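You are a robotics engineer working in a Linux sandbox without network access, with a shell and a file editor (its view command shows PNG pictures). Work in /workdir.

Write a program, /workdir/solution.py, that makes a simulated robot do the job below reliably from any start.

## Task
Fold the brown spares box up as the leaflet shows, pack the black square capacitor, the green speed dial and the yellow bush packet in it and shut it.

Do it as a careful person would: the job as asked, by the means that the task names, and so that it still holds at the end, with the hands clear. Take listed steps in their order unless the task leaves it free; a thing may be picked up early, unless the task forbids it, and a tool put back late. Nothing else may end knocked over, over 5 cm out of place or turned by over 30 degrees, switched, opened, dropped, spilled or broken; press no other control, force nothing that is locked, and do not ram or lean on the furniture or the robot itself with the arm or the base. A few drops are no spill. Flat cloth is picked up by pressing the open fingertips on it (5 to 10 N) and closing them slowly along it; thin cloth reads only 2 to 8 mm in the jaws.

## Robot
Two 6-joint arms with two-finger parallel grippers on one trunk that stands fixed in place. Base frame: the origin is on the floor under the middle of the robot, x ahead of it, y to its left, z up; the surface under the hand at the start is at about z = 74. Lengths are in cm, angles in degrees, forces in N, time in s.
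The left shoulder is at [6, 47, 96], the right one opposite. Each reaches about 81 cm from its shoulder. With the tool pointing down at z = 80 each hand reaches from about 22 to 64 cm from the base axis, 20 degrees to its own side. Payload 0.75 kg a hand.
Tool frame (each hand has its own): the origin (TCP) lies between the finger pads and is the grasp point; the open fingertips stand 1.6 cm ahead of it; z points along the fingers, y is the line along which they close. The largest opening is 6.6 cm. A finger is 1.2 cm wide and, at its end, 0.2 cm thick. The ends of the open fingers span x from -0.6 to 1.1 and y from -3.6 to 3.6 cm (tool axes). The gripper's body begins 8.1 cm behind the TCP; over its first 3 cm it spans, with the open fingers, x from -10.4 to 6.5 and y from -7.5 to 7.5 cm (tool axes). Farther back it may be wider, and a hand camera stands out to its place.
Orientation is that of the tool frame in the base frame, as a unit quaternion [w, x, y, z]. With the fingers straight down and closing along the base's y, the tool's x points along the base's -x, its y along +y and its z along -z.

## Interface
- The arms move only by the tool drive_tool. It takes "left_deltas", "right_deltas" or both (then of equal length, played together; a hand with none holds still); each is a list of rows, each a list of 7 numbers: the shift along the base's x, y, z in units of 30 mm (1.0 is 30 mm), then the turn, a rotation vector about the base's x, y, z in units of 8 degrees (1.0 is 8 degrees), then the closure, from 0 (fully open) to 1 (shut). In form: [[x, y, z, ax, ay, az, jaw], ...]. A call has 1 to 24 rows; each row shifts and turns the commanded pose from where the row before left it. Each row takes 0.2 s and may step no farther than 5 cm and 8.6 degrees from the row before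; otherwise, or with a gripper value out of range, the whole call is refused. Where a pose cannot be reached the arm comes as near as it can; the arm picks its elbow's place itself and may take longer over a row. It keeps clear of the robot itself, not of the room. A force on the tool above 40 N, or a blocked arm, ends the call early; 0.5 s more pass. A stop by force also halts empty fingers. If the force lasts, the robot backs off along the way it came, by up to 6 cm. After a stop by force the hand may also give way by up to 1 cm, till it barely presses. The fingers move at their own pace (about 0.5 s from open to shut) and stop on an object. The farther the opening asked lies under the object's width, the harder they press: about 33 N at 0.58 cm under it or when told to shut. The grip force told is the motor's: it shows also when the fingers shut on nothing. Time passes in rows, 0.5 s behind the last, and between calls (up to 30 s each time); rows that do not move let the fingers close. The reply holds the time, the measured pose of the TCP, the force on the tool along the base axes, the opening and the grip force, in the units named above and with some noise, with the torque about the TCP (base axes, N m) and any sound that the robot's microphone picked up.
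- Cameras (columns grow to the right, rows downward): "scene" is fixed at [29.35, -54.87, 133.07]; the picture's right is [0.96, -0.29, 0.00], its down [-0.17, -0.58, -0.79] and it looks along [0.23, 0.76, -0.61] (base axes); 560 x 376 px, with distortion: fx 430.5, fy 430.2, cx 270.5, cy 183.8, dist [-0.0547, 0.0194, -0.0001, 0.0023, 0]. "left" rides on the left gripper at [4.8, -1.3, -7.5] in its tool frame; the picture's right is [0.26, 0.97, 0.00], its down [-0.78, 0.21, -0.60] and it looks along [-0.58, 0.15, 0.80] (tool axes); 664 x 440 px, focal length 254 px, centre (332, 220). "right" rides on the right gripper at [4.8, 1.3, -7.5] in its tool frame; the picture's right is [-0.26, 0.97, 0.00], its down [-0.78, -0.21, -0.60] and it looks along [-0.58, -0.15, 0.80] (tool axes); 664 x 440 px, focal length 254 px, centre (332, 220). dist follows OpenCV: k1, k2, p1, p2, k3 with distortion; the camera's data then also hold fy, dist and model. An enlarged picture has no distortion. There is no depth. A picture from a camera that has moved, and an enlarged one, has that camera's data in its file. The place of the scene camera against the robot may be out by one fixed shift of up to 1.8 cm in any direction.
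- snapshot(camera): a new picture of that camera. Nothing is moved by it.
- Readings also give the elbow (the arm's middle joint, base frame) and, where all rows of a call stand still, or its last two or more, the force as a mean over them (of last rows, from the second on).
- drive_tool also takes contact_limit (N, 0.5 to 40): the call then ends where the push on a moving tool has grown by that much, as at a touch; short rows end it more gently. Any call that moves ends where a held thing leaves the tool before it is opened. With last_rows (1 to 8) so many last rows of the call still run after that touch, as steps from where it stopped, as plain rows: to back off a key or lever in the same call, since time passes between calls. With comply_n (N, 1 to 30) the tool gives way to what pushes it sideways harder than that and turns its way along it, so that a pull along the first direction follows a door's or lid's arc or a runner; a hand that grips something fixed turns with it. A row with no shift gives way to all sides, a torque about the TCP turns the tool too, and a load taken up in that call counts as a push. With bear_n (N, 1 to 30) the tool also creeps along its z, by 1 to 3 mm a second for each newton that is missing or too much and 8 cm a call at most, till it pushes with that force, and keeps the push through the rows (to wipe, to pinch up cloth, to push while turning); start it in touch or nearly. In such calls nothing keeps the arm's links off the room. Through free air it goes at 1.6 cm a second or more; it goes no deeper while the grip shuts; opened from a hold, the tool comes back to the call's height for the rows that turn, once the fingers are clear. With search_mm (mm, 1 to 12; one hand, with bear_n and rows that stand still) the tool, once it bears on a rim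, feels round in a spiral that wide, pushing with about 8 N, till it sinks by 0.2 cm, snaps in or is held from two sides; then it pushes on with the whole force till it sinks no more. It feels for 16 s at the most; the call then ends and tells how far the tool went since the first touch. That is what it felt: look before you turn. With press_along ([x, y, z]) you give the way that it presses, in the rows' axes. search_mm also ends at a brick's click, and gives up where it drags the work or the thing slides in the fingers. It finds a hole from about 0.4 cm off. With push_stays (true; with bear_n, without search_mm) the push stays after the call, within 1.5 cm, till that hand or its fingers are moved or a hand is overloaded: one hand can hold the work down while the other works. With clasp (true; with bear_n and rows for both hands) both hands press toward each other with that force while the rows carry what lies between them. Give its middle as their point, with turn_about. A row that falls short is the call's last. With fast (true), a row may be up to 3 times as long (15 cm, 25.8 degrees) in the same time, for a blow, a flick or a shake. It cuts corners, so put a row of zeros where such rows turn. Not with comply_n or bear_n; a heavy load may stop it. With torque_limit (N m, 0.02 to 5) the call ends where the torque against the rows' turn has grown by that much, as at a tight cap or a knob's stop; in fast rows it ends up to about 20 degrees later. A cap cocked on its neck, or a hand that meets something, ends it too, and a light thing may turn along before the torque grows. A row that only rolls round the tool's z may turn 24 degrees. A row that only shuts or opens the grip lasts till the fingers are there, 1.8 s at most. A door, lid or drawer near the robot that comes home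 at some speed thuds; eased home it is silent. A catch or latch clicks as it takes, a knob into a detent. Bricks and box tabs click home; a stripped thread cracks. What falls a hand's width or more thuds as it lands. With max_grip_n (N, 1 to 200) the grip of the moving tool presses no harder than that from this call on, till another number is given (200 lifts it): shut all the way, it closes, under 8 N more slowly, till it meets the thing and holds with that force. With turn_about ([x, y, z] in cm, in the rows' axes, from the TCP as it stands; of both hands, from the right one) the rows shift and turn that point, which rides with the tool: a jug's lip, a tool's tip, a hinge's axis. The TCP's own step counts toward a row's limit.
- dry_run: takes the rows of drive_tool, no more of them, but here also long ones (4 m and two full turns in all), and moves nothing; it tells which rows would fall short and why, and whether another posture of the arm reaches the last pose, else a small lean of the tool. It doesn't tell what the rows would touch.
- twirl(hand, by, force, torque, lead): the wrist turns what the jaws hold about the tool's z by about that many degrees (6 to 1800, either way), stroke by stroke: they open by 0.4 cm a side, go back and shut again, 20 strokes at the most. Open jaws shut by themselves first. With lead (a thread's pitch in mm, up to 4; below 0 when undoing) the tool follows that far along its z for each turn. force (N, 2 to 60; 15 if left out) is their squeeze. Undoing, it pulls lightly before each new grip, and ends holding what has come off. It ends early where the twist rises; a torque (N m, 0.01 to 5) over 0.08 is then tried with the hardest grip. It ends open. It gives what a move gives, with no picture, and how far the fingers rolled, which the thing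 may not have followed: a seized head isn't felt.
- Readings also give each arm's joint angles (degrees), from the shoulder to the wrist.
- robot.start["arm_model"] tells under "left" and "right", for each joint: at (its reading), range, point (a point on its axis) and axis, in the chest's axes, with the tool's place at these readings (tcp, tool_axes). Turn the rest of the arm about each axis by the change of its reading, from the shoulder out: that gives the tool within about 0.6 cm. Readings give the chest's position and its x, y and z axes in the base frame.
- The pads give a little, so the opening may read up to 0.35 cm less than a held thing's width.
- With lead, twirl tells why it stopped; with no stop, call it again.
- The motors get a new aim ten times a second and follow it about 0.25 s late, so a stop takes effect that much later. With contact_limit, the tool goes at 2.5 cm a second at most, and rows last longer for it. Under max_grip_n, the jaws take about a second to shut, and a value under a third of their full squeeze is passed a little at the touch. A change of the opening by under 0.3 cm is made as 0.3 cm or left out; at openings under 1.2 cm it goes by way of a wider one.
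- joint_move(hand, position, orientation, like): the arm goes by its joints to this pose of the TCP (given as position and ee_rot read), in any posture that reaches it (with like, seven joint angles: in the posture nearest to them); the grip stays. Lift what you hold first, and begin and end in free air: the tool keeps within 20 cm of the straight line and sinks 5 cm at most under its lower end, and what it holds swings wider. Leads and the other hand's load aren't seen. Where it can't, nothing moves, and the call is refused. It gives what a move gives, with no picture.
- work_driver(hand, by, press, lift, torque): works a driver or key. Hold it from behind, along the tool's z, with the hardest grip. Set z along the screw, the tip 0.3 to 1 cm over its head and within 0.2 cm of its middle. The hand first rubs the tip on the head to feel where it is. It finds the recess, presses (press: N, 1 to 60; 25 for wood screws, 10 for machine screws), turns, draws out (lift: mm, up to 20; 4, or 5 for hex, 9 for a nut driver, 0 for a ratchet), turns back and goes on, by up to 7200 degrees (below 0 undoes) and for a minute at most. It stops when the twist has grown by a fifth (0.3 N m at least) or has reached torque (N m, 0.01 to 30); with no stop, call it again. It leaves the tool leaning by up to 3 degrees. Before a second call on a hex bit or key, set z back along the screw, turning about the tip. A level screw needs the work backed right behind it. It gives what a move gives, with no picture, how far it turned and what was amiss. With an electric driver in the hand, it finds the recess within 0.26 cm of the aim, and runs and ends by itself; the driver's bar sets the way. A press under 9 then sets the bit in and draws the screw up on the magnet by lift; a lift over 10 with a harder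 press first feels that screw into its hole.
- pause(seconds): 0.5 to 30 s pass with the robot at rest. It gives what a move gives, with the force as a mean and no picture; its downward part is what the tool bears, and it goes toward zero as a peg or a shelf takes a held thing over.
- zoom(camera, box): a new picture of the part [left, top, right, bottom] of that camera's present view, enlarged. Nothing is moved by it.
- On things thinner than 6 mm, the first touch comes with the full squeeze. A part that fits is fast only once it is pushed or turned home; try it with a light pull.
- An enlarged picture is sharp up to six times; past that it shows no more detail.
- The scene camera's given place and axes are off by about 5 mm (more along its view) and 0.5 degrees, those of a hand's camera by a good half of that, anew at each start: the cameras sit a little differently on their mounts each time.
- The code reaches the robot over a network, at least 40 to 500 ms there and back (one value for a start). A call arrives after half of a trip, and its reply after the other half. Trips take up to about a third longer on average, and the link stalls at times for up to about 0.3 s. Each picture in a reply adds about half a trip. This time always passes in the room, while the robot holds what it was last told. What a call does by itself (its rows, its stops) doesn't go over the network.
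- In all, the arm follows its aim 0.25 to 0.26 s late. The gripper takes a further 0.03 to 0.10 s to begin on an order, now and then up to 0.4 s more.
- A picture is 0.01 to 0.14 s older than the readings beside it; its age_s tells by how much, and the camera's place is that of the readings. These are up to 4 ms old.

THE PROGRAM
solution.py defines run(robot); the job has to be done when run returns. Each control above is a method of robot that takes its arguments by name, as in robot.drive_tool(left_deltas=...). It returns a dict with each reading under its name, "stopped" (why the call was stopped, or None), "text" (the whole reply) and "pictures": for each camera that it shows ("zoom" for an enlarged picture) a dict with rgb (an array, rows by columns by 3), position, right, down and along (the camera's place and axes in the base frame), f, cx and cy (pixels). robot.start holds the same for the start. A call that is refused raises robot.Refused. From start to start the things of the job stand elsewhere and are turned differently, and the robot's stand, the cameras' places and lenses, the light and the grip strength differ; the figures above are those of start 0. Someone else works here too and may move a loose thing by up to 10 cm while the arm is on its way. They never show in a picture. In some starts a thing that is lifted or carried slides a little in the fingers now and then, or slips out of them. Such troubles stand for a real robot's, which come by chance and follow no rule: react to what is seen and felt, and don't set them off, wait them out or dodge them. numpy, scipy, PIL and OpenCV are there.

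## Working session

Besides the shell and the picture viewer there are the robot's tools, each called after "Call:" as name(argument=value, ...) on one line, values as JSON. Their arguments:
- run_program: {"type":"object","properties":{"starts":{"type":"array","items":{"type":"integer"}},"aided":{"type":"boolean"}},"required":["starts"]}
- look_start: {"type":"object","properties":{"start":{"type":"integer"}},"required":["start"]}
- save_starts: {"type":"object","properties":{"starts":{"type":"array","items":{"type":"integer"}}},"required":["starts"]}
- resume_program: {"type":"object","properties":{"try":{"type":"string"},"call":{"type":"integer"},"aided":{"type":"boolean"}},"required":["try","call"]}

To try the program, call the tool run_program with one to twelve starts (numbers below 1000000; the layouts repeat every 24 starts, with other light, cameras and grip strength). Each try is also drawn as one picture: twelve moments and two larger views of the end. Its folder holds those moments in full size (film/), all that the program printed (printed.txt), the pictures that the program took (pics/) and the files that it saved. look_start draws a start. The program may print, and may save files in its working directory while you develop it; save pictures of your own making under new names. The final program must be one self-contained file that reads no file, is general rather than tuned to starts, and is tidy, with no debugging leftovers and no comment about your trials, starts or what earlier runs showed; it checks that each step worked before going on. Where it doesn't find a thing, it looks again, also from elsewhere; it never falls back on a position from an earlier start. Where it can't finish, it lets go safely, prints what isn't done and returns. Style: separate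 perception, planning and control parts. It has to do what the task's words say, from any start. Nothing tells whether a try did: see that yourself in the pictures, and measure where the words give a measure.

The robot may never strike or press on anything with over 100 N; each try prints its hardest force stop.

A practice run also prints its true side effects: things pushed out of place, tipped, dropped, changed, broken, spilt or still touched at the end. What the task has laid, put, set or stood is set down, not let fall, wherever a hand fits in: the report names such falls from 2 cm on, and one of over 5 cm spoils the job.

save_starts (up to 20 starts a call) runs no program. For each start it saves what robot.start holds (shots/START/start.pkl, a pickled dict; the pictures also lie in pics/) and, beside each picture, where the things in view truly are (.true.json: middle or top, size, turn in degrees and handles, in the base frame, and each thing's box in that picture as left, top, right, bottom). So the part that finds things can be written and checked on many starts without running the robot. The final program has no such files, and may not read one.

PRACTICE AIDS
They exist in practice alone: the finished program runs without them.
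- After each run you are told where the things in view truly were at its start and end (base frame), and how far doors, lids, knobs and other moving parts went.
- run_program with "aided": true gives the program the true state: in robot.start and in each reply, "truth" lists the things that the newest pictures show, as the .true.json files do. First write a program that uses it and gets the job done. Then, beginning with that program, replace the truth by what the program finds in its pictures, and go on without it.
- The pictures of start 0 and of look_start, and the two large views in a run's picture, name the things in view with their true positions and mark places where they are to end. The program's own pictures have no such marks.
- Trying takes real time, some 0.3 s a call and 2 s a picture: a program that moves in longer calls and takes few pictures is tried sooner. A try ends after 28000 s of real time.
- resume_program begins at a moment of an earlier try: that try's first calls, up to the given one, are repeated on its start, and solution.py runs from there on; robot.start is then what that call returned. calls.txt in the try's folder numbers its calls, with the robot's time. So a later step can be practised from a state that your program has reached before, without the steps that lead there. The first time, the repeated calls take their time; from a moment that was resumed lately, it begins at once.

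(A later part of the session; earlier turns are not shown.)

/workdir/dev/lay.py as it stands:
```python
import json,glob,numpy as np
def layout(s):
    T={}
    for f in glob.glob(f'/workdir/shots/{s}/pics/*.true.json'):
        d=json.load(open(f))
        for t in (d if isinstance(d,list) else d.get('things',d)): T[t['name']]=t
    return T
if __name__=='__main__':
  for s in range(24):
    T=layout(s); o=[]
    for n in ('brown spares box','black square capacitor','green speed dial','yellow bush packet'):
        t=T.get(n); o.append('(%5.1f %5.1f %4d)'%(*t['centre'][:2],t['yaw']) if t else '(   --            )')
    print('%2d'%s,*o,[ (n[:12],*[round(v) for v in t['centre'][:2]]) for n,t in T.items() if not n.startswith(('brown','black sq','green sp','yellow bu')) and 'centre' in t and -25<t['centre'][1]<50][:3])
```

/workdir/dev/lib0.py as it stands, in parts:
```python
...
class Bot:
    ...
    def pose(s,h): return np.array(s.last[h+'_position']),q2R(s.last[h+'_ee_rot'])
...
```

View /workdir/dev/m.png

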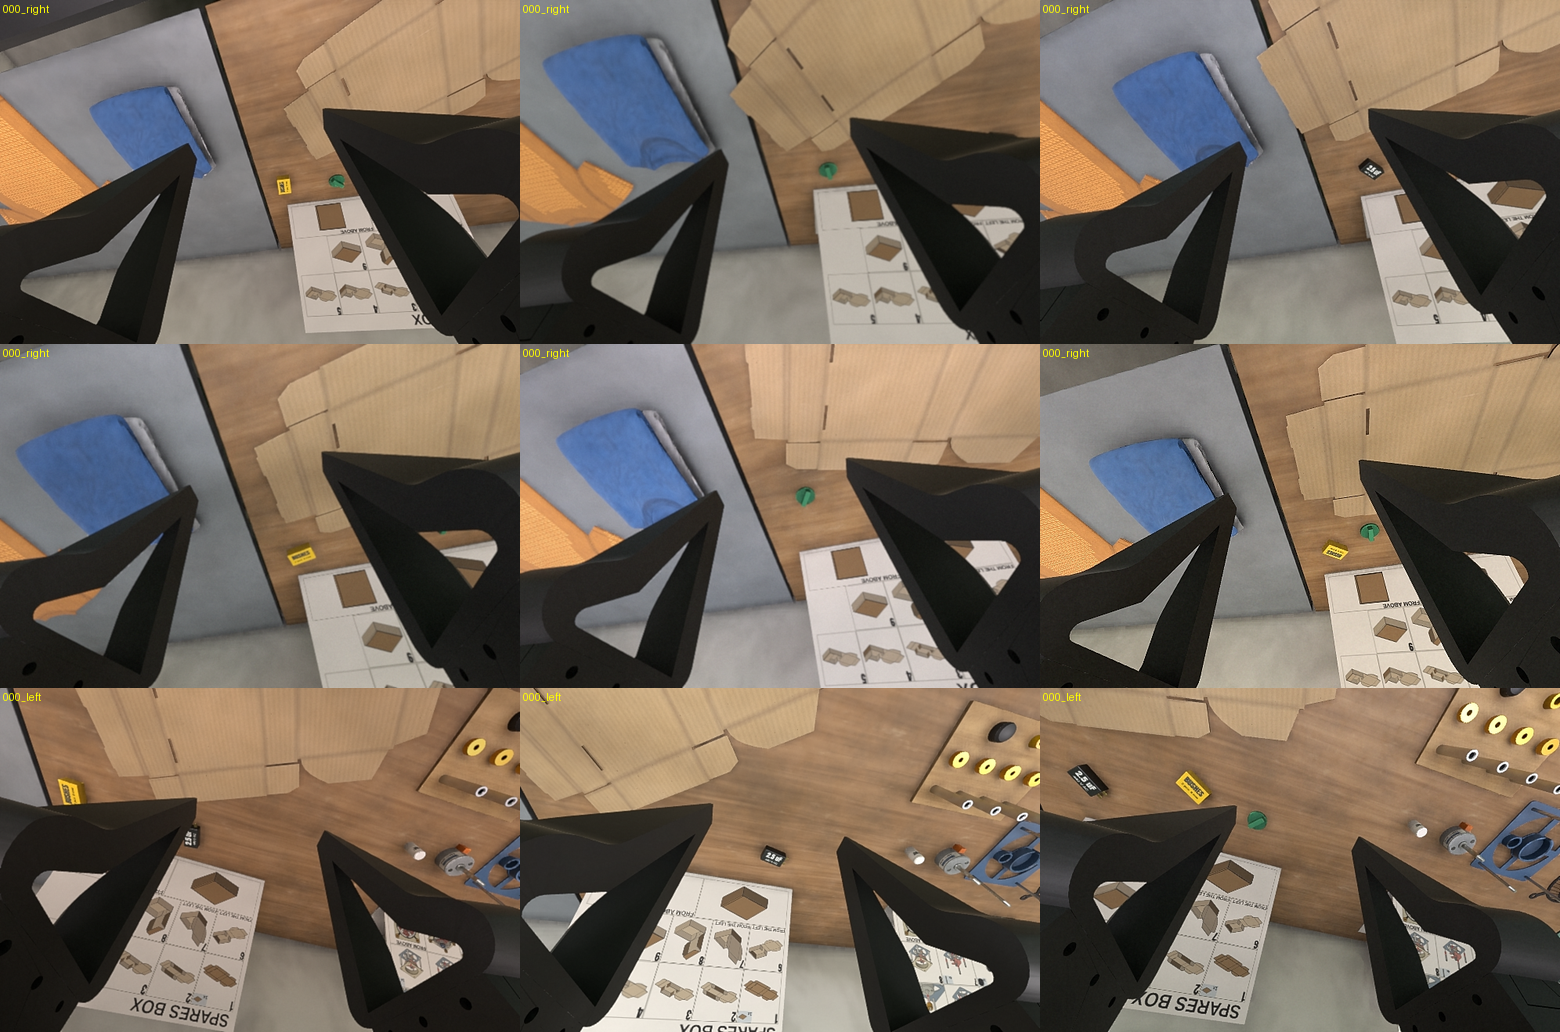

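```bash
cd /workdir; cat > dev/geom.py <<'E'
import numpy as np
from scipy.spatial.transform import Rotation

# ---------------------------------------------------------------- geometry

X, Y, UP = np.eye(3)
ZERO = np.zeros(3)
TABLE_Z = 74.0


def vec(*values):
    return np.array(values, float)


def unit(v):
    return np.asarray(v, float) / np.linalg.norm(v)


def rotation(rotvec):
    return Rotation.from_rotvec(rotvec).as_matrix()


def rotvec(matrix):
    return Rotation.from_matrix(matrix).as_rotvec()


def turn(axis, degrees):
    return rotation(unit(axis) * np.radians(degrees))


def frame(z, y):
    """The axes whose z is given and whose y is as near as can be to the given one."""
    z = unit(z)
    y = unit(np.asarray(y, float) - z * (z @ y))
    return np.column_stack([np.cross(y, z), y, z])


def sind(degrees):
    return np.sin(np.radians(degrees))


def cosd(degrees):
    return np.cos(np.radians(degrees))


def wrap(degrees):
    return (degrees + 180) % 360 - 180


# ---------------------------------------------------------------- the box
# Box frame: origin on the table under the middle of the base, y toward the lid, z up.

CARD = 0.3
HALF = 8.15
WALL = 5.3
EAR_Y = 7.82
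WING_X = 7.7
FLAP_Y = 28.76


def _strip(x0, y0, x1, y1):
    return [(-x0, y0), (x0, y0), (x1, y1), (-x1, y1)]


def _panels():
    """name: (parent, a point of its crease, the crease's axis, outline when flat)"""
    inner = [(7.84, -14.14), (7.5, -18.95), (6.2, -18.95), (6.1, -19.25), (3.0, -19.25), (2.9, -18.95)]
    panels = {
        'base': (None, (0, 0), X, _strip(HALF, -HALF, HALF, HALF)),
        'front': ('base', (0, -HALF), -X, _strip(8.28, -HALF, 8.28, -13.47)),
        'top': ('front', (0, -13.47), -X, _strip(7.84, -13.47, 7.84, -14.14)),
        'inner': ('top', (0, -14.14), -X, inner + [(-x, y) for x, y in inner[::-1]]),
        'back': ('base', (0, HALF), X, _strip(HALF, HALF, HALF, 13.46)),
        'lid': ('back', (0, 13.46), X, _strip(WING_X, 13.46, WING_X, FLAP_Y)),
        'flap': ('lid', (0, FLAP_Y), X, _strip(7.2, FLAP_Y, 6.05, 33.25)),
    }
    ear = [(8.44, EAR_Y), (13.21, EAR_Y), (13.21, 11.6), (12.2, 13.7), (8.44, 13.7)]
    wing = [(7.7, 14.2), (8.45, 14.3), (9.35, 14.8), (10.3, 15.85), (11.05, 17.15), (12.1, 18.95),
            (12.15, 26.4), (7.7, 27.95)]
    for end, s in (('near', -1), ('far', 1)):
        side = [(s * HALF, -EAR_Y), (s * 13.4, -EAR_Y), (s * 13.4, EAR_Y), (s * HALF, EAR_Y)]
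        panels[end + ' side'] = ('base', (s * HALF, 0), -s * Y, side)
        panels[end + ' front ear'] = (end + ' side', (0, -EAR_Y), -X, [(s * x, -y) for x, y in ear])
        panels[end + ' back ear'] = (end + ' side', (0, EAR_Y), X, [(s * x, y) for x, y in ear])
        panels[end + ' wing'] = ('lid', (s * WING_X, 0), -s * Y, [(s * x, y) for x, y in wing])
    return panels


PANELS = _panels()


def panel_poses(angles):
    """For each panel the turn and shift that take it from the flat blank to where these creases put it."""
    poses = {}
    for name, (parent, point, axis, _) in PANELS.items():
        if parent is None:
            poses[name] = (np.eye(3), ZERO)
            continue
        pivot = vec(*point, CARD / 2)
        own = turn(axis, angles.get(name, 0.0))
        R, t = poses[parent]
        poses[name] = (R @ own, R @ (pivot - own @ pivot) + t)
    return poses


# ---------------------------------------------------------------- the arms

SHOULDER = {'left': vec(6, 47, 96), 'right': vec(6, -47, 96)}
JOINT_SIGN = {'left': vec(-1, 1, 1, -1, 1, -1), 'right': np.ones(6)}
JOINT_LOW = vec(-175, -104, 2, -175, -105, -175)
JOINT_HIGH = vec(175, 70, 178, 175, 126, 175)
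UPPER_ARM, FOREARM, HAND = vec(6, 0, 30), 30.0, 20.0


def _about_z(a):
    c, s = np.cos(a), np.sin(a)
    return np.array([[c, -s, 0], [s, c, 0], [0, 0, 1]])


def _about_y(a):
    c, s = np.cos(a), np.sin(a)
    return np.array([[c, 0, s], [0, 1, 0], [-s, 0, c]])


def chain(side, joints):
    """Tool position and axes, and the axis and a point of each joint."""
    q = np.radians(joints) * JOINT_SIGN[side]
    shoulder = SHOULDER[side]
    R1 = _about_z(q[0])
    R2 = R1 @ _about_y(q[1])
    R3 = R2 @ _about_y(q[2])
    R4 = R3 @ _about_z(q[3])
    R5 = R4 @ _about_y(q[4])
    R6 = R5 @ _about_z(q[5])
    elbow = shoulder + R2 @ UPPER_ARM
    wrist = elbow + R3[:, 2] * FOREARM
    axes = np.array([UP, R1[:, 1], R1[:, 1], R3[:, 2], R4[:, 1], R5[:, 2]]) * JOINT_SIGN[side][:, None]
    return wrist + R6[:, 2] * HAND, R6, axes, np.array([shoulder, shoulder, elbow, wrist, wrist, wrist])


def forward(side, joints):
    return chain(side, joints)[:2]


def jacobian(side, joints, point=ZERO):
    p, R, axes, pivots = chain(side, joints)
    return np.vstack([np.cross(axes, p + R @ point - pivots).T, axes.T])


def inverse(side, p, R):
    """Joint angles for a tool pose, elbow up; None where it is out of reach."""
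    w = p - R[:, 2] * HAND - SHOULDER[side]
    upper, offset = np.linalg.norm(UPPER_ARM), np.arctan2(UPPER_ARM[0], UPPER_ARM[2])
    c = (w @ w - upper ** 2 - FOREARM ** 2) / (2 * upper * FOREARM)
    if abs(c) > 1:
        return None
    bend, waist = np.arccos(c), np.arctan2(w[1], w[0])
    lift = np.arctan2(np.hypot(w[0], w[1]), w[2]) - np.arctan2(FOREARM * np.sin(bend), upper + FOREARM * c)
    M = (_about_z(waist) @ _about_y(lift + bend)).T @ R
    q = [waist, lift - offset, bend + offset, np.arctan2(M[1, 2], M[0, 2]), np.arccos(np.clip(M[2, 2], -1, 1)),
         np.arctan2(M[2, 1], -M[2, 0])]
    return np.degrees(q) * JOINT_SIGN[side]
E
cat > dev/chk.py <<'E'
"""offline clearance checks"""
from geom import *
from scipy.spatial import cKDTree
import cv2
np.set_printoptions(precision=1,suppress=True,linewidth=200)
def _box(x0,x1,y0,y1,z0,z1,s=1.2):
    g=[np.linspace(a,b,max(2,int(np.ceil((b-a)/s))+1)) for a,b in((x0,x1),(y0,y1),(z0,z1))]
    P=np.stack(np.meshgrid(*g),-1).reshape(-1,3)
    m=np.zeros(len(P),bool)
    for i in range(3): m|=(P[:,i]==g[i][0])|(P[:,i]==g[i][-1])
    return P[m]
def finger(w,sg):
    P=[]
    for z in np.linspace(1.6,-8.1,14):
        k=(1.6-z)/9.7; t=0.2+2.6*k; hw=0.6+1.5*k
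        for x in(-1,0,1):
            for y in(0,t): P.append((0.25*(1-k)+x*hw,sg*(w/2+y),z))
    return np.array(P)
def body(side):
    cy=-1.3 if side=='left' else 1.3
    return np.vstack([_box(-3,2.5,-7.5,7.5,-11,-8.1),_box(-3,3,-3.5,3.5,-21,-11,2),_box(-10.4,-3,-2.3,2.3,-14,-9.3),_box(3,6.5,cy-1.7,cy+1.7,-10,-6.8)])
BODY={s:body(s) for s in SHOULDER}
def cloud(side,p,R,w):
    """p: TCP"""
    F=np.vstack([finger(w,1),finger(w,-1)])@R.T+p
    B=BODY[side]@R.T+p
    q=inverse(side,p,R)
    if q is None: return None
    _,_,_,pv=chain(side,q); e,wr=pv[2],pv[3]; u=unit(wr-e); a=unit(np.cross(u,UP)); b=np.cross(u,a)
    A=np.array([e+(wr-e)*t+3*(np.cos(f)*a+np.sin(f)*b) for t in np.linspace(0,1,12) for f in np.linspace(0,2*np.pi,8,endpoint=False)])
    return dict(F=F,B=np.vstack([B,A]),q=q,reach=np.linalg.norm(wr-SHOULDER[side]))
def boxcloud(o,yaw,angles,names=None,s=0.5):
    out=[]; B=turn(UP,yaw)
    for n,(R,t) in panel_poses(angles).items():
        if names is not None and n not in names: continue
        poly=np.array(PANELS[n][3],np.float32); lo,hi=poly.min(0),poly.max(0)
        G=np.stack(np.meshgrid(np.arange(lo[0],hi[0]+.01,s),np.arange(lo[1],hi[1]+.01,s)),-1).reshape(-1,2)
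        G=G[[cv2.pointPolygonTest(poly,(float(x),float(y)),False)>=0 for x,y in G]]
        G=np.vstack([G,poly]); P=np.c_[G,np.full(len(G),0.15)]@R.T+t
        out.append(P@B.T+vec(o[0],o[1],TABLE_Z))
    return np.vstack(out)
def margins(c,tree=None):
    q=c['q']; allp=np.vstack([c['F'],c['B']])
    dx=allp[:,0]-17; dz=allp[:,2]-83
    plat=np.where((dx>0)&(dz>0),np.hypot(dx,dz),np.maximum(dx,dz)).min()
    m=dict(reach=60.3-c['reach'],lim=min((q-JOINT_LOW).min(),(JOINT_HIGH-q).min()),q5=q[4],table=c['B'][:,2].min()-TABLE_Z,plat=plat-2.7)
    if tree is not None: m['box']=tree.query(c['B'])[0].min()
    return m
def gap(c1,c2): return cKDTree(np.vstack([c1['F'],c1['B']])).query(np.vstack([c2['F'],c2['B']]))[0].min()
def worst(ms): return {k:round(float(min(m[k] for m in ms)),1) for k in ms[0]}
E
cat > dev/t.py <<'E'
from chk import *
import itertools
def tool(d,tilt,skew,sg):
    n=d*cosd(tilt)+UP*sind(tilt); z=d*sind(tilt)-UP*cosd(tilt); ax=np.cross(UP,d)
    return frame(z*cosd(skew)+ax*sind(skew),-sg*n)
def holdR(side,p,tilt,az,roll):
    r=p-SHOULDER[side]; a=np.degrees(np.arctan2(r[1],r[0]))+az; u=vec(cosd(a),sind(a),0)
    return frame(u*sind(tilt)-UP*cosd(tilt),np.cross(UP,u))@turn(UP,roll)
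def study(name,o,side,Hp,d,L,holdps,angles,tilts=(12,20,30),skews=(-30,-15,0,15,30),top=3):
    O=vec(*o,TABLE_Z); Hh=O+vec(*Hp,0.15); d=vec(*d,0); other='left' if side=='right' else 'right'
    tree=cKDTree(boxcloud(o,0,angles))
    way=[Hh-d*(L+1.4),Hh-d*L]+[Hh+r*(-d*cosd(a)+UP*sind(a)) for a,r in((30,L),(60,4),(90,4),(130,4),(165,4))]+[Hh+d*4+UP*8]
    W=[]
    for t,s,sg in itertools.product(tilts,skews,(1,-1)):
        R=tool(d,t,s,sg); cs=[cloud(side,p-R@vec(.25,sg*3.3,1.6),R,6.6) for p in way]
        if any(c is None for c in cs): continue
        m=worst([margins(c,tree) for c in cs])
        if m['reach']>1.5 and m['lim']>8 and m['q5']>15 and m['plat']>-1 and m['box']>1: W.append(((t,s,sg),m,cs))
    Hs=[]
    for hp,t,az,roll in itertools.product(holdps,(25,35,45),(-25,0,25),(0,90,-90,150,-150)):
        p=O+vec(*hp,.3); R=holdR(other,p,t,az,roll); c=cloud(other,p-R@vec(.25,0,1.6),R,0)
        if c is None: continue
        m=margins(c,tree)
        if m['reach']>2 and m['lim']>8 and m['q5']>15 and m['plat']>1 and m['box']>1.5: Hs.append(((hp,t,az,roll),m,c))
    print('==',name,o,len(W),len(Hs))
    for k,m,cs in W:
        g=sorted([(round(min(gap(c,h[2]) for c in cs[-3:]),1),h[0]) for h in Hs],reverse=True)
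        nat=[x for x in g if x[1][2]==0 and x[1][3]==0]
        print(k,list(m.values()),g[:1],'nat',nat[:1])
if __name__=='__main__':
    print('reach lim q5 table plat box')
    study('far',(36,6),'left',(8.15,3),(-1,0),5.25,[(-6,3),(-11,3)],{},tilts=(12,20),skews=(0,15,30))
    study('near',(41,6),'left',(-8.15,3),(1,0),5.25,[(5,3)],{'far side':90},tilts=(8,12),skews=(0,-15,-30))
    study('nearR',(41,6),'right',(-8.15,-3),(1,0),5.25,[(5,-3)],{'far side':90},tilts=(8,12),skews=(0,15,30))
E
cd dev; time python3 t.py
```

```text
reach lim q5 table plat box
== far (36, 6) 6 11
(12, 15, 1) [3.9, 12.0, 53.4, 7.1, 12.2, 7.0] [(np.float64(1.1), ((-6, 3), 45, 25, 90))] nat []
(12, 15, -1) [4.2, 12.6, 52.9, 7.6, 12.1, 8.3] [(np.float64(1.3), ((-6, 3), 45, 25, 90))] nat []
(12, 30, 1) [7.1, 16.7, 43.9, 4.8, 11.6, 4.7] [(np.float64(1.8), ((-6, 3), 45, 25, 90))] nat []
(12, 30, -1) [7.4, 16.9, 43.5, 4.4, 11.5, 4.6] [(np.float64(2.0), ((-6, 3), 45, 25, 0))] nat []
(20, 30, 1) [4.8, 11.6, 53.7, 5.0, 13.2, 4.9] [(np.float64(2.2), ((-6, 3), 45, 25, 0))] nat []
(20, 30, -1) [5.1, 12.0, 53.4, 4.4, 12.9, 4.7] [(np.float64(2.3), ((-6, 3), 45, 25, 0))] nat []
== near (41, 6) 8 4
(8, 0, 1) [10.7, 15.6, 41.2, 8.9, 1.0, 7.7] [(np.float64(0.2), ((5, 3), 35, 0, 150))] nat []
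(8, 0, -1) [10.4, 27.8, 41.9, 8.5, 1.0, 7.8] [(np.float64(0.2), ((5, 3), 35, 0, 150))] nat []
(8, -15, 1) [14.9, 32.5, 20.3, 8.0, 1.0, 6.5] [(np.float64(0.2), ((5, 3), 35, 0, 150))] nat []
(8, -15, -1) [14.5, 33.2, 21.0, 6.6, 1.0, 6.5] [(np.float64(0.2), ((5, 3), 35, 0, 150))] nat []
(12, 0, 1) [11.7, 8.8, 39.4, 8.8, 0.3, 8.6] [(np.float64(0.1), ((5, 3), 35, 0, 150))] nat []
(12, 0, -1) [11.3, 29.2, 40.0, 8.4, 0.3, 8.4] [(np.float64(0.2), ((5, 3), 35, 0, 90))] nat []
(12, -15, 1) [15.9, 20.2, 17.3, 7.6, 0.3, 7.4] [(np.float64(0.3), ((5, 3), 35, 0, 150))] nat []
(12, -15, -1) [15.5, 34.6, 18.1, 6.6, 0.3, 6.5] [(np.float64(0.3), ((5, 3), 35, 0, 150))] nat []
== nearR (41, 6) 6 25
(8, 15, 1) [5.3, 17.6, 36.1, 6.6, 1.0, 6.5] [(np.float64(0.2), ((5, -3), 35, -25, -90))] nat [(np.float64(0.1), ((5, -3), 25, 0, 0))]
(8, 15, -1) [5.7, 18.2, 35.2, 8.0, 1.0, 6.5] [(np.float64(0.3), ((5, -3), 35, -25, -90))] nat [(np.float64(0.1), ((5, -3), 25, 0, 0))]
(8, 30, 1) [9.6, 22.7, 15.1, 4.3, 1.0, 4.3] [(np.float64(0.3), ((5, -3), 35, -25, -90))] nat [(np.float64(0.2), ((5, -3), 25, 0, 0))]
(12, 0, -1) [1.9, 9.0, 57.5, 8.8, 0.3, 8.6] [(np.float64(0.2), ((5, -3), 45, 25, -90))] nat [(np.float64(0.1), ((5, -3), 25, 0, 0))]
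(12, 15, 1) [6.2, 19.2, 33.8, 6.6, 0.3, 6.5] [(np.float64(0.3), ((5, -3), 25, -25, -90))] nat [(np.float64(0.1), ((5, -3), 25, 0, 0))]
(12, 15, -1) [6.6, 13.5, 32.9, 7.6, 0.3, 7.4] [(np.float64(0.3), ((5, -3), 25, -25, -90))] nat [(np.float64(0.0), ((5, -3), 25, 0, 0))]
real	0m3.271s
user	0m3.331s
sys	0m0.068s
```

```bash
cd /workdir
cat > dev/ctl.py <<'E'
from dataclasses import dataclass
from geom import *

# ---------------------------------------------------------------- control

OPEN = 6.6
JOINT_PLAY = vec(0.15, 0.6, 0.4, 0.12, 0.2, 0.12)      # degrees by which friction holds each joint back
JOINT_STIFFNESS = vec(70, 265, 280, 25, 100, 20)       # N m per radian


class Trouble(Exception):
    """A step could not be carried out."""


@dataclass
class Step:
    """Where the working fingertip is to go; what is left out stays as it is."""
    point: np.ndarray = None
    axes: np.ndarray = None
    width: float = None
    push: np.ndarray = None
    rows: int = 1


def fingertip(finger, width):
    """The tip of one pad (finger 1 or -1), or the point between the two (0), in the tool frame."""
    return vec(0.25, finger * width / 2, 1.6)


class Arm:
    """One soft arm. Its command leads the pose aimed at by the joints' play and by the push that is wanted."""

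    def __init__(self, side, reply):
        self.side = side
        self.finger = 0
        self.read(reply)
        self.width = min(OPEN, self.opening)
        self.travel = np.zeros(6)
        self.restart()

    def read(self, reply):
        side = self.side
        w, x, y, z = reply[side + '_ee_rot']
        self.position = vec(*reply[side + '_position'])
        self.axes = Rotation.from_quat([x, y, z, w]).as_matrix()
        self.force = vec(*reply[side + '_wrist_force'])
        self.opening = reply[side + '_width']
        q = np.delete(vec(*reply[side + '_joint angles']), 2)
        weights = vec(1, 1, 1, 5, 5, 5)
        for _ in range(2):
            p, R = forward(side, q)
            J = jacobian(side, q) * weights[:, None]
            error = np.r_[self.position - p, rotvec(self.axes @ R.T)] * weights
            q = q + np.degrees(np.linalg.solve(J.T @ J + 0.5 * np.eye(6), J.T @ error))
        self.joints = q

    @property
    def offset(self):
        return fingertip(self.finger, self.width)

    @property
    def tip(self):
        return self.position + self.axes @ self.offset

    @property
    def target(self):
        p, R = forward(self.side, self.aim)
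        return p + R @ self.offset, R

    def restart(self):
        """After a stop the robot's command is the measured pose."""
        self.aim, self.command = self.joints.copy(), self.joints.copy()
        self.lead, self.travel, self.push = np.zeros(6), np.zeros(6), ZERO

    def resync(self):
        """In free air the command is the measured pose plus the play of each joint's last way."""
        lead = np.clip(self.command - self.joints, -JOINT_PLAY, JOINT_PLAY)
        self.lead = np.where(np.abs(self.travel) > 0.6, np.sign(self.travel) * JOINT_PLAY, lead)
        self.aim, self.command, self.push = self.joints.copy(), self.joints + self.lead, ZERO

    def solve(self, point, axes, offset):
        q = inverse(self.side, point - axes @ offset, axes)
        if q is None or (q < JOINT_LOW).any() or (q > JOINT_HIGH).any():
            raise Trouble(f'the {self.side} hand cannot reach {np.round(point, 1)}')
        return q

    def row(self, shift=ZERO, spin=ZERO):
        return [*map(float, shift / 3), *map(float, spin / 8), float(np.clip(1 - self.width / OPEN, 0, 1))]

    def rows_to_joints(self, q):
        change = q - self.aim
        self.lead = np.clip(self.lead + 25 * change, -JOINT_PLAY, JOINT_PLAY)
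        self.travel = np.where(self.travel * change > 0, self.travel + change, change)
        torque = jacobian(self.side, q, self.offset)[:3].T @ self.push / 100
        p0, R0 = forward(self.side, self.command)
        self.aim, self.command = q, q + self.lead + np.degrees(torque / JOINT_STIFFNESS)
        p1, R1 = forward(self.side, self.command)
        shift, spin = p1 - p0, np.degrees(rotvec(R1 @ R0.T))
        count = int(max(1, np.ceil(np.linalg.norm(shift) / 4.9), np.ceil(np.linalg.norm(spin) / 8.5)))
        return [self.row(shift / count, spin / count)] * count

    def rows_along(self, steps, pace):
        """Rows that take the working tip through these steps in straight lines, at most pace cm a row."""
        rows = []
        self.travel = np.zeros(6)
        for step in steps:
            (p0, R0), width0, push0 = self.target, self.width, self.push
            p1 = p0 if step.point is None else step.point
            spin = ZERO if step.axes is None else rotvec(step.axes @ R0.T)
            width1 = width0 if step.width is None else step.width
            push1 = push0 if step.push is None else step.push
            count = int(max(step.rows, np.ceil(np.linalg.norm(p1 - p0) / pace), np.ceil(np.linalg.norm(spin) / 0.12)))
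            for share in np.arange(1, count + 1) / count:
                self.width, self.push = width0 + (width1 - width0) * share, push0 + (push1 - push0) * share
                q = self.solve(p0 + (p1 - p0) * share, rotation(spin * share) @ R0, self.offset)
                rows += self.rows_to_joints(q)
        return rows

    def rows_swinging(self, goal):
        """Rows that go by the joints, so that no wrist joint runs into its stop."""
        start, rows = self.aim, []
        self.travel, self.push = np.zeros(6), ZERO
        poses = [forward(self.side, start + (goal - start) * share) for share in np.linspace(0, 1, 9)]
        need = max(max(np.linalg.norm(b[0] - a[0]) / 4.0, np.degrees(np.linalg.norm(rotvec(b[1] @ a[1].T))) / 8.0)
                   for a, b in zip(poses, poses[1:]))
        count = int(np.ceil(8 * need)) + 1
        for share in np.arange(1, count + 1) / count:
            rows += self.rows_to_joints(start + (goal - start) * share)
        return rows


class Hands:
    """Drives the two arms."""

    def __init__(self, robot):
        self.robot = robot
        self.reply = robot.start
        self.arms = {side: Arm(side, robot.start) for side in SHOULDER}
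        self.left, self.right = self.arms['left'], self.arms['right']

    def other(self, arm):
        return self.right if arm is self.left else self.left

    def play(self, rows, **options):
        """Plays the rows of one or both arms. False if a touch or a force ended them early."""
        count = max(map(len, rows.values()))
        rows = {arm: own + [arm.row()] * (count - len(own)) for arm, own in rows.items()}
        for first in range(0, count, 24):
            deltas = {arm.side + '_deltas': own[first:first + 24] for arm, own in rows.items()}
            self.reply = self.robot.drive_tool(**deltas, **options)
            for arm in self.arms.values():
                arm.read(self.reply)
            hindered = 'out of reach' in self.reply['text'] or 'would meet' in self.reply['text']
            if self.reply['stopped'] or hindered:
                for arm in rows:
                    arm.restart()
                if hindered:
                    raise Trouble('an arm fell short of its goal')
                return False
        return True

    def move(self, arm, *steps, pace=2.5, **options):
        return self.play({arm: arm.rows_along(steps, pace)}, **options)

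    def settle(self, arm, point, axes=None, tolerance=0.12, pace=2.5):
        """In free air: goes to the point and corrects by the readings."""
        axes = arm.target[1] if axes is None else axes
        for _ in range(3):
            if not self.move(arm, Step(point, axes, push=ZERO), pace=pace):
                raise Trouble(f'the {arm.side} hand met something')
            arm.resync()
            if np.linalg.norm(arm.tip - point) < tolerance:
                break

    def swing(self, goals):
        """In free air: takes each arm by its joints to (point, axes, finger, width)."""
        rows = {}
        for arm, (point, axes, finger, width) in goals.items():
            goal = arm.solve(point, axes, fingertip(finger, width))
            arm.finger, arm.width = finger, width
            rows[arm] = arm.rows_swinging(goal)
        if not self.play(rows):
            raise Trouble('a hand met something on its way')
        for arm in goals:
            arm.resync()

    def touch(self, arm, level):
        """Comes straight down from just above that height till the fingertip is held up."""
        for _ in range(3):
            point = arm.target[0].copy()
            point[2] = level - 1.6
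            reached = self.move(arm, Step(point), pace=0.14, contact_limit=5)
            if reached or arm.tip[2] < level + 1.0:
                break
        arm.aim = arm.joints.copy()

    def bear(self, arm, newtons):
        """Makes a fingertip that touches something press straight down."""
        self.move(arm, Step(push=-UP * newtons, rows=3))

    def creep(self, arm, shift, along, newtons, rows=2):
        """Shifts the tool while the robot itself keeps a push along a direction."""
        return self.play({arm: [arm.row(shift / rows)] * rows}, bear_n=newtons, press_along=list(map(float, along)))

    def back_off(self, arm, *shifts):
        """Leaves a contact that was made by creeping, and finds the command again."""
        rows = []
        for shift in shifts:
            count = int(np.linalg.norm(shift) / 1.5) + 1
            rows += [arm.row(shift / count)] * count
        before = arm.joints
        self.play({arm: rows})
        arm.travel, arm.command = arm.joints - before, arm.joints.copy()
        arm.resync()
E
cat > dev/t.py <<'E'
from chk import *
import itertools
def tool(d,tilt,skew,sg):
    n=d*cosd(tilt)+UP*sind(tilt); z=d*sind(tilt)-UP*cosd(tilt); ax=np.cross(UP,d)
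    return frame(z*cosd(skew)+ax*sind(skew),-sg*n)
def holdR(side,p,tilt,az,roll):
    r=p-SHOULDER[side]; a=np.degrees(np.arctan2(r[1],r[0]))+az; u=vec(cosd(a),sind(a),0)
    return frame(u*sind(tilt)-UP*cosd(tilt),np.cross(UP,u))@turn(UP,roll)
def study(name,o,side,Hp,d,L,holdps,angles,tilts=(12,20,30),skews=(-30,-15,0,15,30),top=90,y2=None):
    O=vec(*o,TABLE_Z); Hh=O+vec(*Hp,0.15); d=vec(*d,0); other='left' if side=='right' else 'right'
    tree=cKDTree(boxcloud(o,0,angles)); H2=O+vec(*y2,.15)
    way=[Hh-d*(L+1.4),Hh-d*L,Hh-d*L+UP*8]+[Hh+r*(-d*cosd(a)+UP*sind(a)) for a,r in((30,L),(90,4))]+[H2+r*(-d*cosd(a)+UP*sind(a)) for a,r in((30,L),(90,4),(130,4),(165,4))]
    W=[]
    for t,s,sg in itertools.product(tilts,skews,(1,-1)):
        R=tool(d,t,s,sg); cs=[cloud(side,p-R@vec(.25,sg*3.3,1.6),R,6.6) for p in way]
        if any(c is None for c in cs): continue
        m=worst([margins(c,tree) for c in cs])
        if m['reach']>1.5 and m['lim']>8 and m['q5']>15 and m['plat']>-1 and m['box']>1: W.append(((t,s,sg),m,cs))
    Hs=[]
    for hp,t,az,roll in itertools.product(holdps,(25,35,45),(-25,0,25),(0,90,-90,150,-150)):
        p=O+vec(*hp,.3); R=holdR(other,p,t,az,roll); c=cloud(other,p-R@vec(.25,0,1.6),R,0)
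        if c is None: continue
        m=margins(c,tree)
        if m['reach']>2 and m['lim']>8 and m['q5']>15 and m['plat']>1 and m['box']>1.5: Hs.append(((hp,t,az,roll),m,c))
    print('==',name,o,len(W),len(Hs))
    for k,m,cs in W:
        g=sorted([(round(float(min(gap(c,h[2]) for c in cs[3:])),1),h[0],h[1]['box'].round(1).item()) for h in Hs],reverse=True)
        nat=[x for x in g if x[1][2]==0 and x[1][3]==0]
        print(k,list(m.values()),g[:1],'nat',nat[:1])
if __name__=='__main__':
    print('reach lim q5 table plat box')
    study('far',(36,10),'left',(8.15,-2),(-1,0),5.25,[(-5,-5)],{},tilts=(12,),skews=(15,25),y2=(8.15,5.5))
    study('near',(41,10),'left',(-8.15,-2),(1,0),5.25,[(5,-5)],{'far side':90},tilts=(10,),skews=(0,-15,-25),y2=(-8.15,5.5))
    study('near1',(41,8),'left',(-8.15,-2),(1,0),5.25,[(7,-5)],{},tilts=(10,),skews=(0,-15,-25),y2=(-8.15,5.5))
    study('far2',(37,10),'left',(8.15,-2),(-1,0),5.25,[(-4,-5)],{'near side':90},tilts=(12,),skews=(15,25),y2=(8.15,5.5))
    A={n:90 for n in PANELS if n.endswith(('side','ear')) or n in('front','top','inner')}
    study('farwing',(36,-4),'left',(7.7,20),(-1,0),4.4,[(-5,17)],A,tilts=(12,),skews=(0,15,25),y2=(7.7,25))
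    study('nearwing',(40,-4),'left',(-7.7,20),(1,0),4.4,[(5,17)],A,tilts=(10,),skews=(0,-15),y2=(-7.7,25))
    study('flap',(38,-4),'left',(0,28.76),(0,-1),4.5,[(0,15.5)],A,tilts=(12,25),skews=(0,15,-15),y2=(0,28.76))
E
cd dev; time python3 t.py
```

```text
reach lim q5 table plat box
== far (36, 10) 4 14
(12, 15, 1) [3.4, 10.4, 49.9, 7.1, 12.2, 7.0] [(5.4, ((-5, -5), 45, 25, 90), 1.7)] nat [(0.8, ((-5, -5), 25, 0, 0), 5.1)]
(12, 15, -1) [3.7, 11.1, 49.5, 7.6, 12.1, 7.9] [(5.7, ((-5, -5), 45, 25, 90), 1.7)] nat [(0.8, ((-5, -5), 25, 0, 0), 5.1)]
(12, 25, 1) [5.6, 14.5, 45.0, 5.6, 11.8, 5.5] [(6.3, ((-5, -5), 45, 25, 90), 1.7)] nat [(1.4, ((-5, -5), 25, 0, 0), 5.1)]
(12, 25, -1) [5.9, 14.8, 44.7, 5.6, 11.7, 5.5] [(6.6, ((-5, -5), 45, 25, 90), 1.7)] nat [(2.0, ((-5, -5), 25, 0, 0), 5.1)]
== near (41, 10) 4 23
(10, 0, 1) [13.3, 12.1, 37.3, 8.9, 0.6, 8.0] [(3.3, ((5, -5), 45, 25, 90), 1.7)] nat [(0.5, ((5, -5), 35, 0, 0), 3.4)]
(10, 0, -1) [12.9, 33.4, 37.9, 8.5, 0.6, 8.0] [(3.1, ((5, -5), 45, 25, 90), 1.7)] nat [(0.2, ((5, -5), 35, 0, 0), 3.4)]
(10, -15, 1) [17.7, 25.5, 18.5, 7.8, 0.6, 7.1] [(5.1, ((5, -5), 45, 25, 90), 1.7)] nat [(0.8, ((5, -5), 35, 0, 0), 3.4)]
(10, -15, -1) [17.4, 38.7, 19.1, 6.6, 0.6, 6.5] [(5.0, ((5, -5), 45, 25, 90), 1.7)] nat [(0.6, ((5, -5), 35, 0, 0), 3.4)]
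== near1 (41, 8) 4 28
(10, 0, 1) [11.6, 11.8, 39.5, 8.9, 0.6, 8.8] [(4.2, ((7, -5), 35, 25, 150), 3.3)] nat [(0.3, ((7, -5), 35, 0, 0), 3.4)]
(10, 0, -1) [11.2, 31.0, 40.0, 8.5, 0.6, 8.4] [(4.0, ((7, -5), 45, 25, 90), 1.7)] nat [(0.4, ((7, -5), 35, 0, 0), 3.4)]
(10, -15, 1) [16.2, 23.3, 20.1, 7.8, 0.6, 7.9] [(5.3, ((7, -5), 35, 25, 150), 3.3)] nat [(0.7, ((7, -5), 25, 0, 0), 5.1)]
(10, -15, -1) [15.8, 36.6, 20.7, 6.6, 0.6, 6.5] [(5.2, ((7, -5), 35, 25, 150), 3.3)] nat [(0.5, ((7, -5), 35, 0, 0), 3.4)]
== far2 (37, 10) 4 15
(12, 15, 1) [2.6, 8.1, 51.1, 7.1, 13.1, 7.0] [(5.3, ((-4, -5), 35, -25, 90), 1.6)] nat []
(12, 15, -1) [2.9, 8.9, 50.7, 7.6, 13.0, 7.5] [(5.6, ((-4, -5), 35, -25, 90), 1.6)] nat []
(12, 25, 1) [4.7, 12.6, 46.2, 5.6, 12.8, 5.5] [(6.0, ((-4, -5), 35, -25, 90), 1.6)] nat []
(12, 25, -1) [5.0, 13.0, 45.9, 5.6, 12.7, 5.5] [(6.2, ((-4, -5), 35, -25, 90), 1.6)] nat []
== farwing (36, -4) 6 1
(12, 0, 1) [5.7, 16.7, 57.1, 8.8, 12.1, 6.8] [(0.2, ((-5, 17), 25, -25, 0), 3.0)] nat []
(12, 0, -1) [6.0, 17.3, 56.7, 8.4, 12.1, 7.3] [(0.3, ((-5, 17), 25, -25, 0), 3.0)] nat []
(12, 15, 1) [8.8, 22.0, 47.5, 7.1, 11.7, 7.1] [(0.7, ((-5, 17), 25, -25, 0), 3.0)] nat []
(12, 15, -1) [9.1, 22.3, 47.2, 7.6, 11.6, 8.6] [(1.0, ((-5, 17), 25, -25, 0), 3.0)] nat []
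(12, 25, 1) [10.7, 23.8, 44.6, 5.6, 11.4, 5.9] [(1.5, ((-5, 17), 25, -25, 0), 3.0)] nat []
(12, 25, -1) [10.9, 23.9, 44.4, 5.6, 11.2, 6.7] [(1.9, ((-5, 17), 25, -25, 0), 3.0)] nat []
== nearwing (40, -4) 2 0
(10, 0, 1) [20.0, 14.8, 31.2, 8.9, 0.9, 7.1] [] nat []
(10, 0, -1) [19.6, 41.3, 31.7, 8.5, 0.9, 6.6] [] nat []
== flap (38, -4) 4 1
(12, 0, 1) [19.6, 39.9, 31.7, 8.8, 12.1, 8.8] [(0.4, ((0, 15.5), 35, 25, 90), 1.8)] nat []
(12, -15, 1) [14.9, 32.6, 52.4, 7.6, 14.5, 8.5] [(0.4, ((0, 15.5), 35, 25, 90), 1.8)] nat []
(25, 0, 1) [22.4, 42.1, 31.9, 7.2, 12.1, 8.1] [(3.6, ((0, 15.5), 35, 25, 90), 1.8)] nat []
(25, -15, 1) [17.4, 34.9, 52.1, 6.1, 14.5, 7.0] [(3.4, ((0, 15.5), 35, 25, 90), 1.8)] nat []
real	0m5.227s
user	0m4.905s
sys	0m0.135s
```

```bash
cd /workdir/dev; cat > opt.py <<'E'
from chk import *
from scipy.optimize import differential_evolution as de
def tool(d,tilt,skew,sg):
    n=d*cosd(tilt)+UP*sind(tilt); z=d*sind(tilt)-UP*cosd(tilt); ax=np.cross(UP,d)
    return frame(z*cosd(skew)+ax*sind(skew),-sg*n)
def lean(tilt,az,roll):
    """fingers point toward azimuth az"""
    u=vec(cosd(az),sind(az),0)
    return frame(u*sind(tilt)-UP*cosd(tilt),np.cross(UP,u))@turn(UP,roll)
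def score(m): return min(m['reach']/2.5,m['lim']/10,m['q5']/15,m['table']/2,(m['plat']+1.5)/2,m['box']/2)
def wing(name,o,side,s,angles,hb,Hx,L,yb,sg,tilt=12,seed=1,off=3.5):
    O=vec(*o,TABLE_Z); d=vec(-s,0,0); other='left' if side=='right' else 'right'
    tree=cKDTree(boxcloud(o,0,angles,s=0.8))
    def f(v,show=False):
        hx,hy,t,az,roll,skew,dy,y2=v
        y1=np.clip(hy+dy,*yb)
        if abs(y1-hy)>off+.1: return 3+abs(y1-hy)
        p=O+vec(hx,hy,.3); R=lean(t,az,roll); h=cloud(other,p-R@vec(.25,0,1.6),R,0)
        if h is None: return 3
        mh=margins(h,tree)
        H1,H2=O+vec(s*Hx,y1,.15),O+vec(s*Hx,y2,.15); u=lambda a:-d*cosd(a)+UP*sind(a)
        way=[H1-d*(L+1.2),H1+u(90)*(L-1.3),H2+u(30)*L,H2+u(168)*(L-1.3)]
        Rw=tool(d,tilt,skew,sg); cs=[cloud(side,p-Rw@vec(.25,sg*3.3,1.6),Rw,6.6) for p in way]
        if any(c is None for c in cs): return 3
        mw=worst([margins(c,tree) for c in cs]); T=cKDTree(np.vstack([h['F'],h['B']]))
        g=min(T.query(np.vstack([c['F'],c['B']]))[0].min() for c in (cs[1],cs[3]))
        if show: print(name,o,side,'sg',sg,'hold',np.round(v[:5]),'skew %.0f y1 %.1f y2 %.1f'%(skew,y1,y2),'gap %.1f'%g,'H',list(worst([mh]).values()),'W',list(mw.values()))
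        return -min(score(mh),score(mw),g/3)
    az=(10,100) if other=='right' else (-100,-10)
    r=de(f,[*hb,(15,55),az,(-180,180),(-30,30),(-off,off),yb],maxiter=25,popsize=8,seed=seed,polish=False,tol=0)
    print('%.2f'%-r.fun,end=' '); f(r.x,True)
A={n:90 for n in PANELS if n.endswith(('side','ear')) or n in('front','top','inner')}
if __name__=='__main__':
    print('reach lim q5 table plat box')
    for o in((42,-3),(42,-6)):
        wing('farwing',o,'left',1,A,[(-6.5,0),(15,27)],7.7,4.4,(19.5,25.8),-1)
        for sg in(1,-1): wing('nearwing',o,'right',-1,{**A,'far wing':100},[(0,5),(15,27)],7.7,4.4,(19.5,25.8),sg)
        wing('nearwing',o,'left',-1,A,[(0,6.5),(15,27)],7.7,4.4,(19.5,25.8),-1)
E
time python3 opt.py
```

```text
reach lim q5 table plat box
1.09 farwing (42, -3) left sg -1 hold [ -6.  16.  39.  45. -23.] skew 24 y1 19.5 y2 25.7 gap 6.6 H [5.6, 11.5, 26.8, 2.5, 3.2, 2.2] W [5.6, 14.6, 52.6, 6.0, 18.0, 7.4]
-3.00 -3.00 0.40 nearwing (42, -3) left sg -1 hold [ 3. 17. 49. 60. 48.] skew -19 y1 19.5 y2 24.2 gap 3.7 H [3.7, 4.6, 12.4, 1.3, 12.6, 0.8] W [24.1, 43.6, 8.3, 6.0, 2.7, 6.4]
1.31 farwing (42, -6) left sg -1 hold [ -6.  17.  37.  40. -28.] skew 30 y1 19.5 y2 24.1 gap 5.9 H [6.1, 13.1, 29.5, 2.9, 3.6, 3.0] W [5.5, 13.1, 51.2, 4.4, 17.8, 5.9]
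0.37 nearwing (42, -6) right sg 1 hold [  2.  22.  36. -98. -45.] skew 30 y1 20.4 y2 19.5 gap 1.7 H [16.5, 29.1, 43.2, 4.2, 17.4, 3.3] W [1.6, 3.7, 31.4, 4.3, 2.7, 1.7]
0.35 nearwing (42, -6) right sg -1 hold [  4.  21.  41. -95.  92.] skew 30 y1 21.7 y2 19.8 gap 2.1 H [15.0, 25.5, 45.7, 2.6, 16.5, 1.9] W [1.7, 3.8, 32.9, 4.4, 2.7, 0.7]
0.78 nearwing (42, -6) left sg -1 hold [  1.  16.  30.  59. 163.] skew -29 y1 19.5 y2 21.6 gap 2.9 H [3.3, 7.8, 36.5, 4.2, 12.6, 1.7] W [23.0, 29.3, 11.7, 4.5, 2.7, 5.0]
real	1m40.607s
user	1m38.492s
sys	0m0.212s
```

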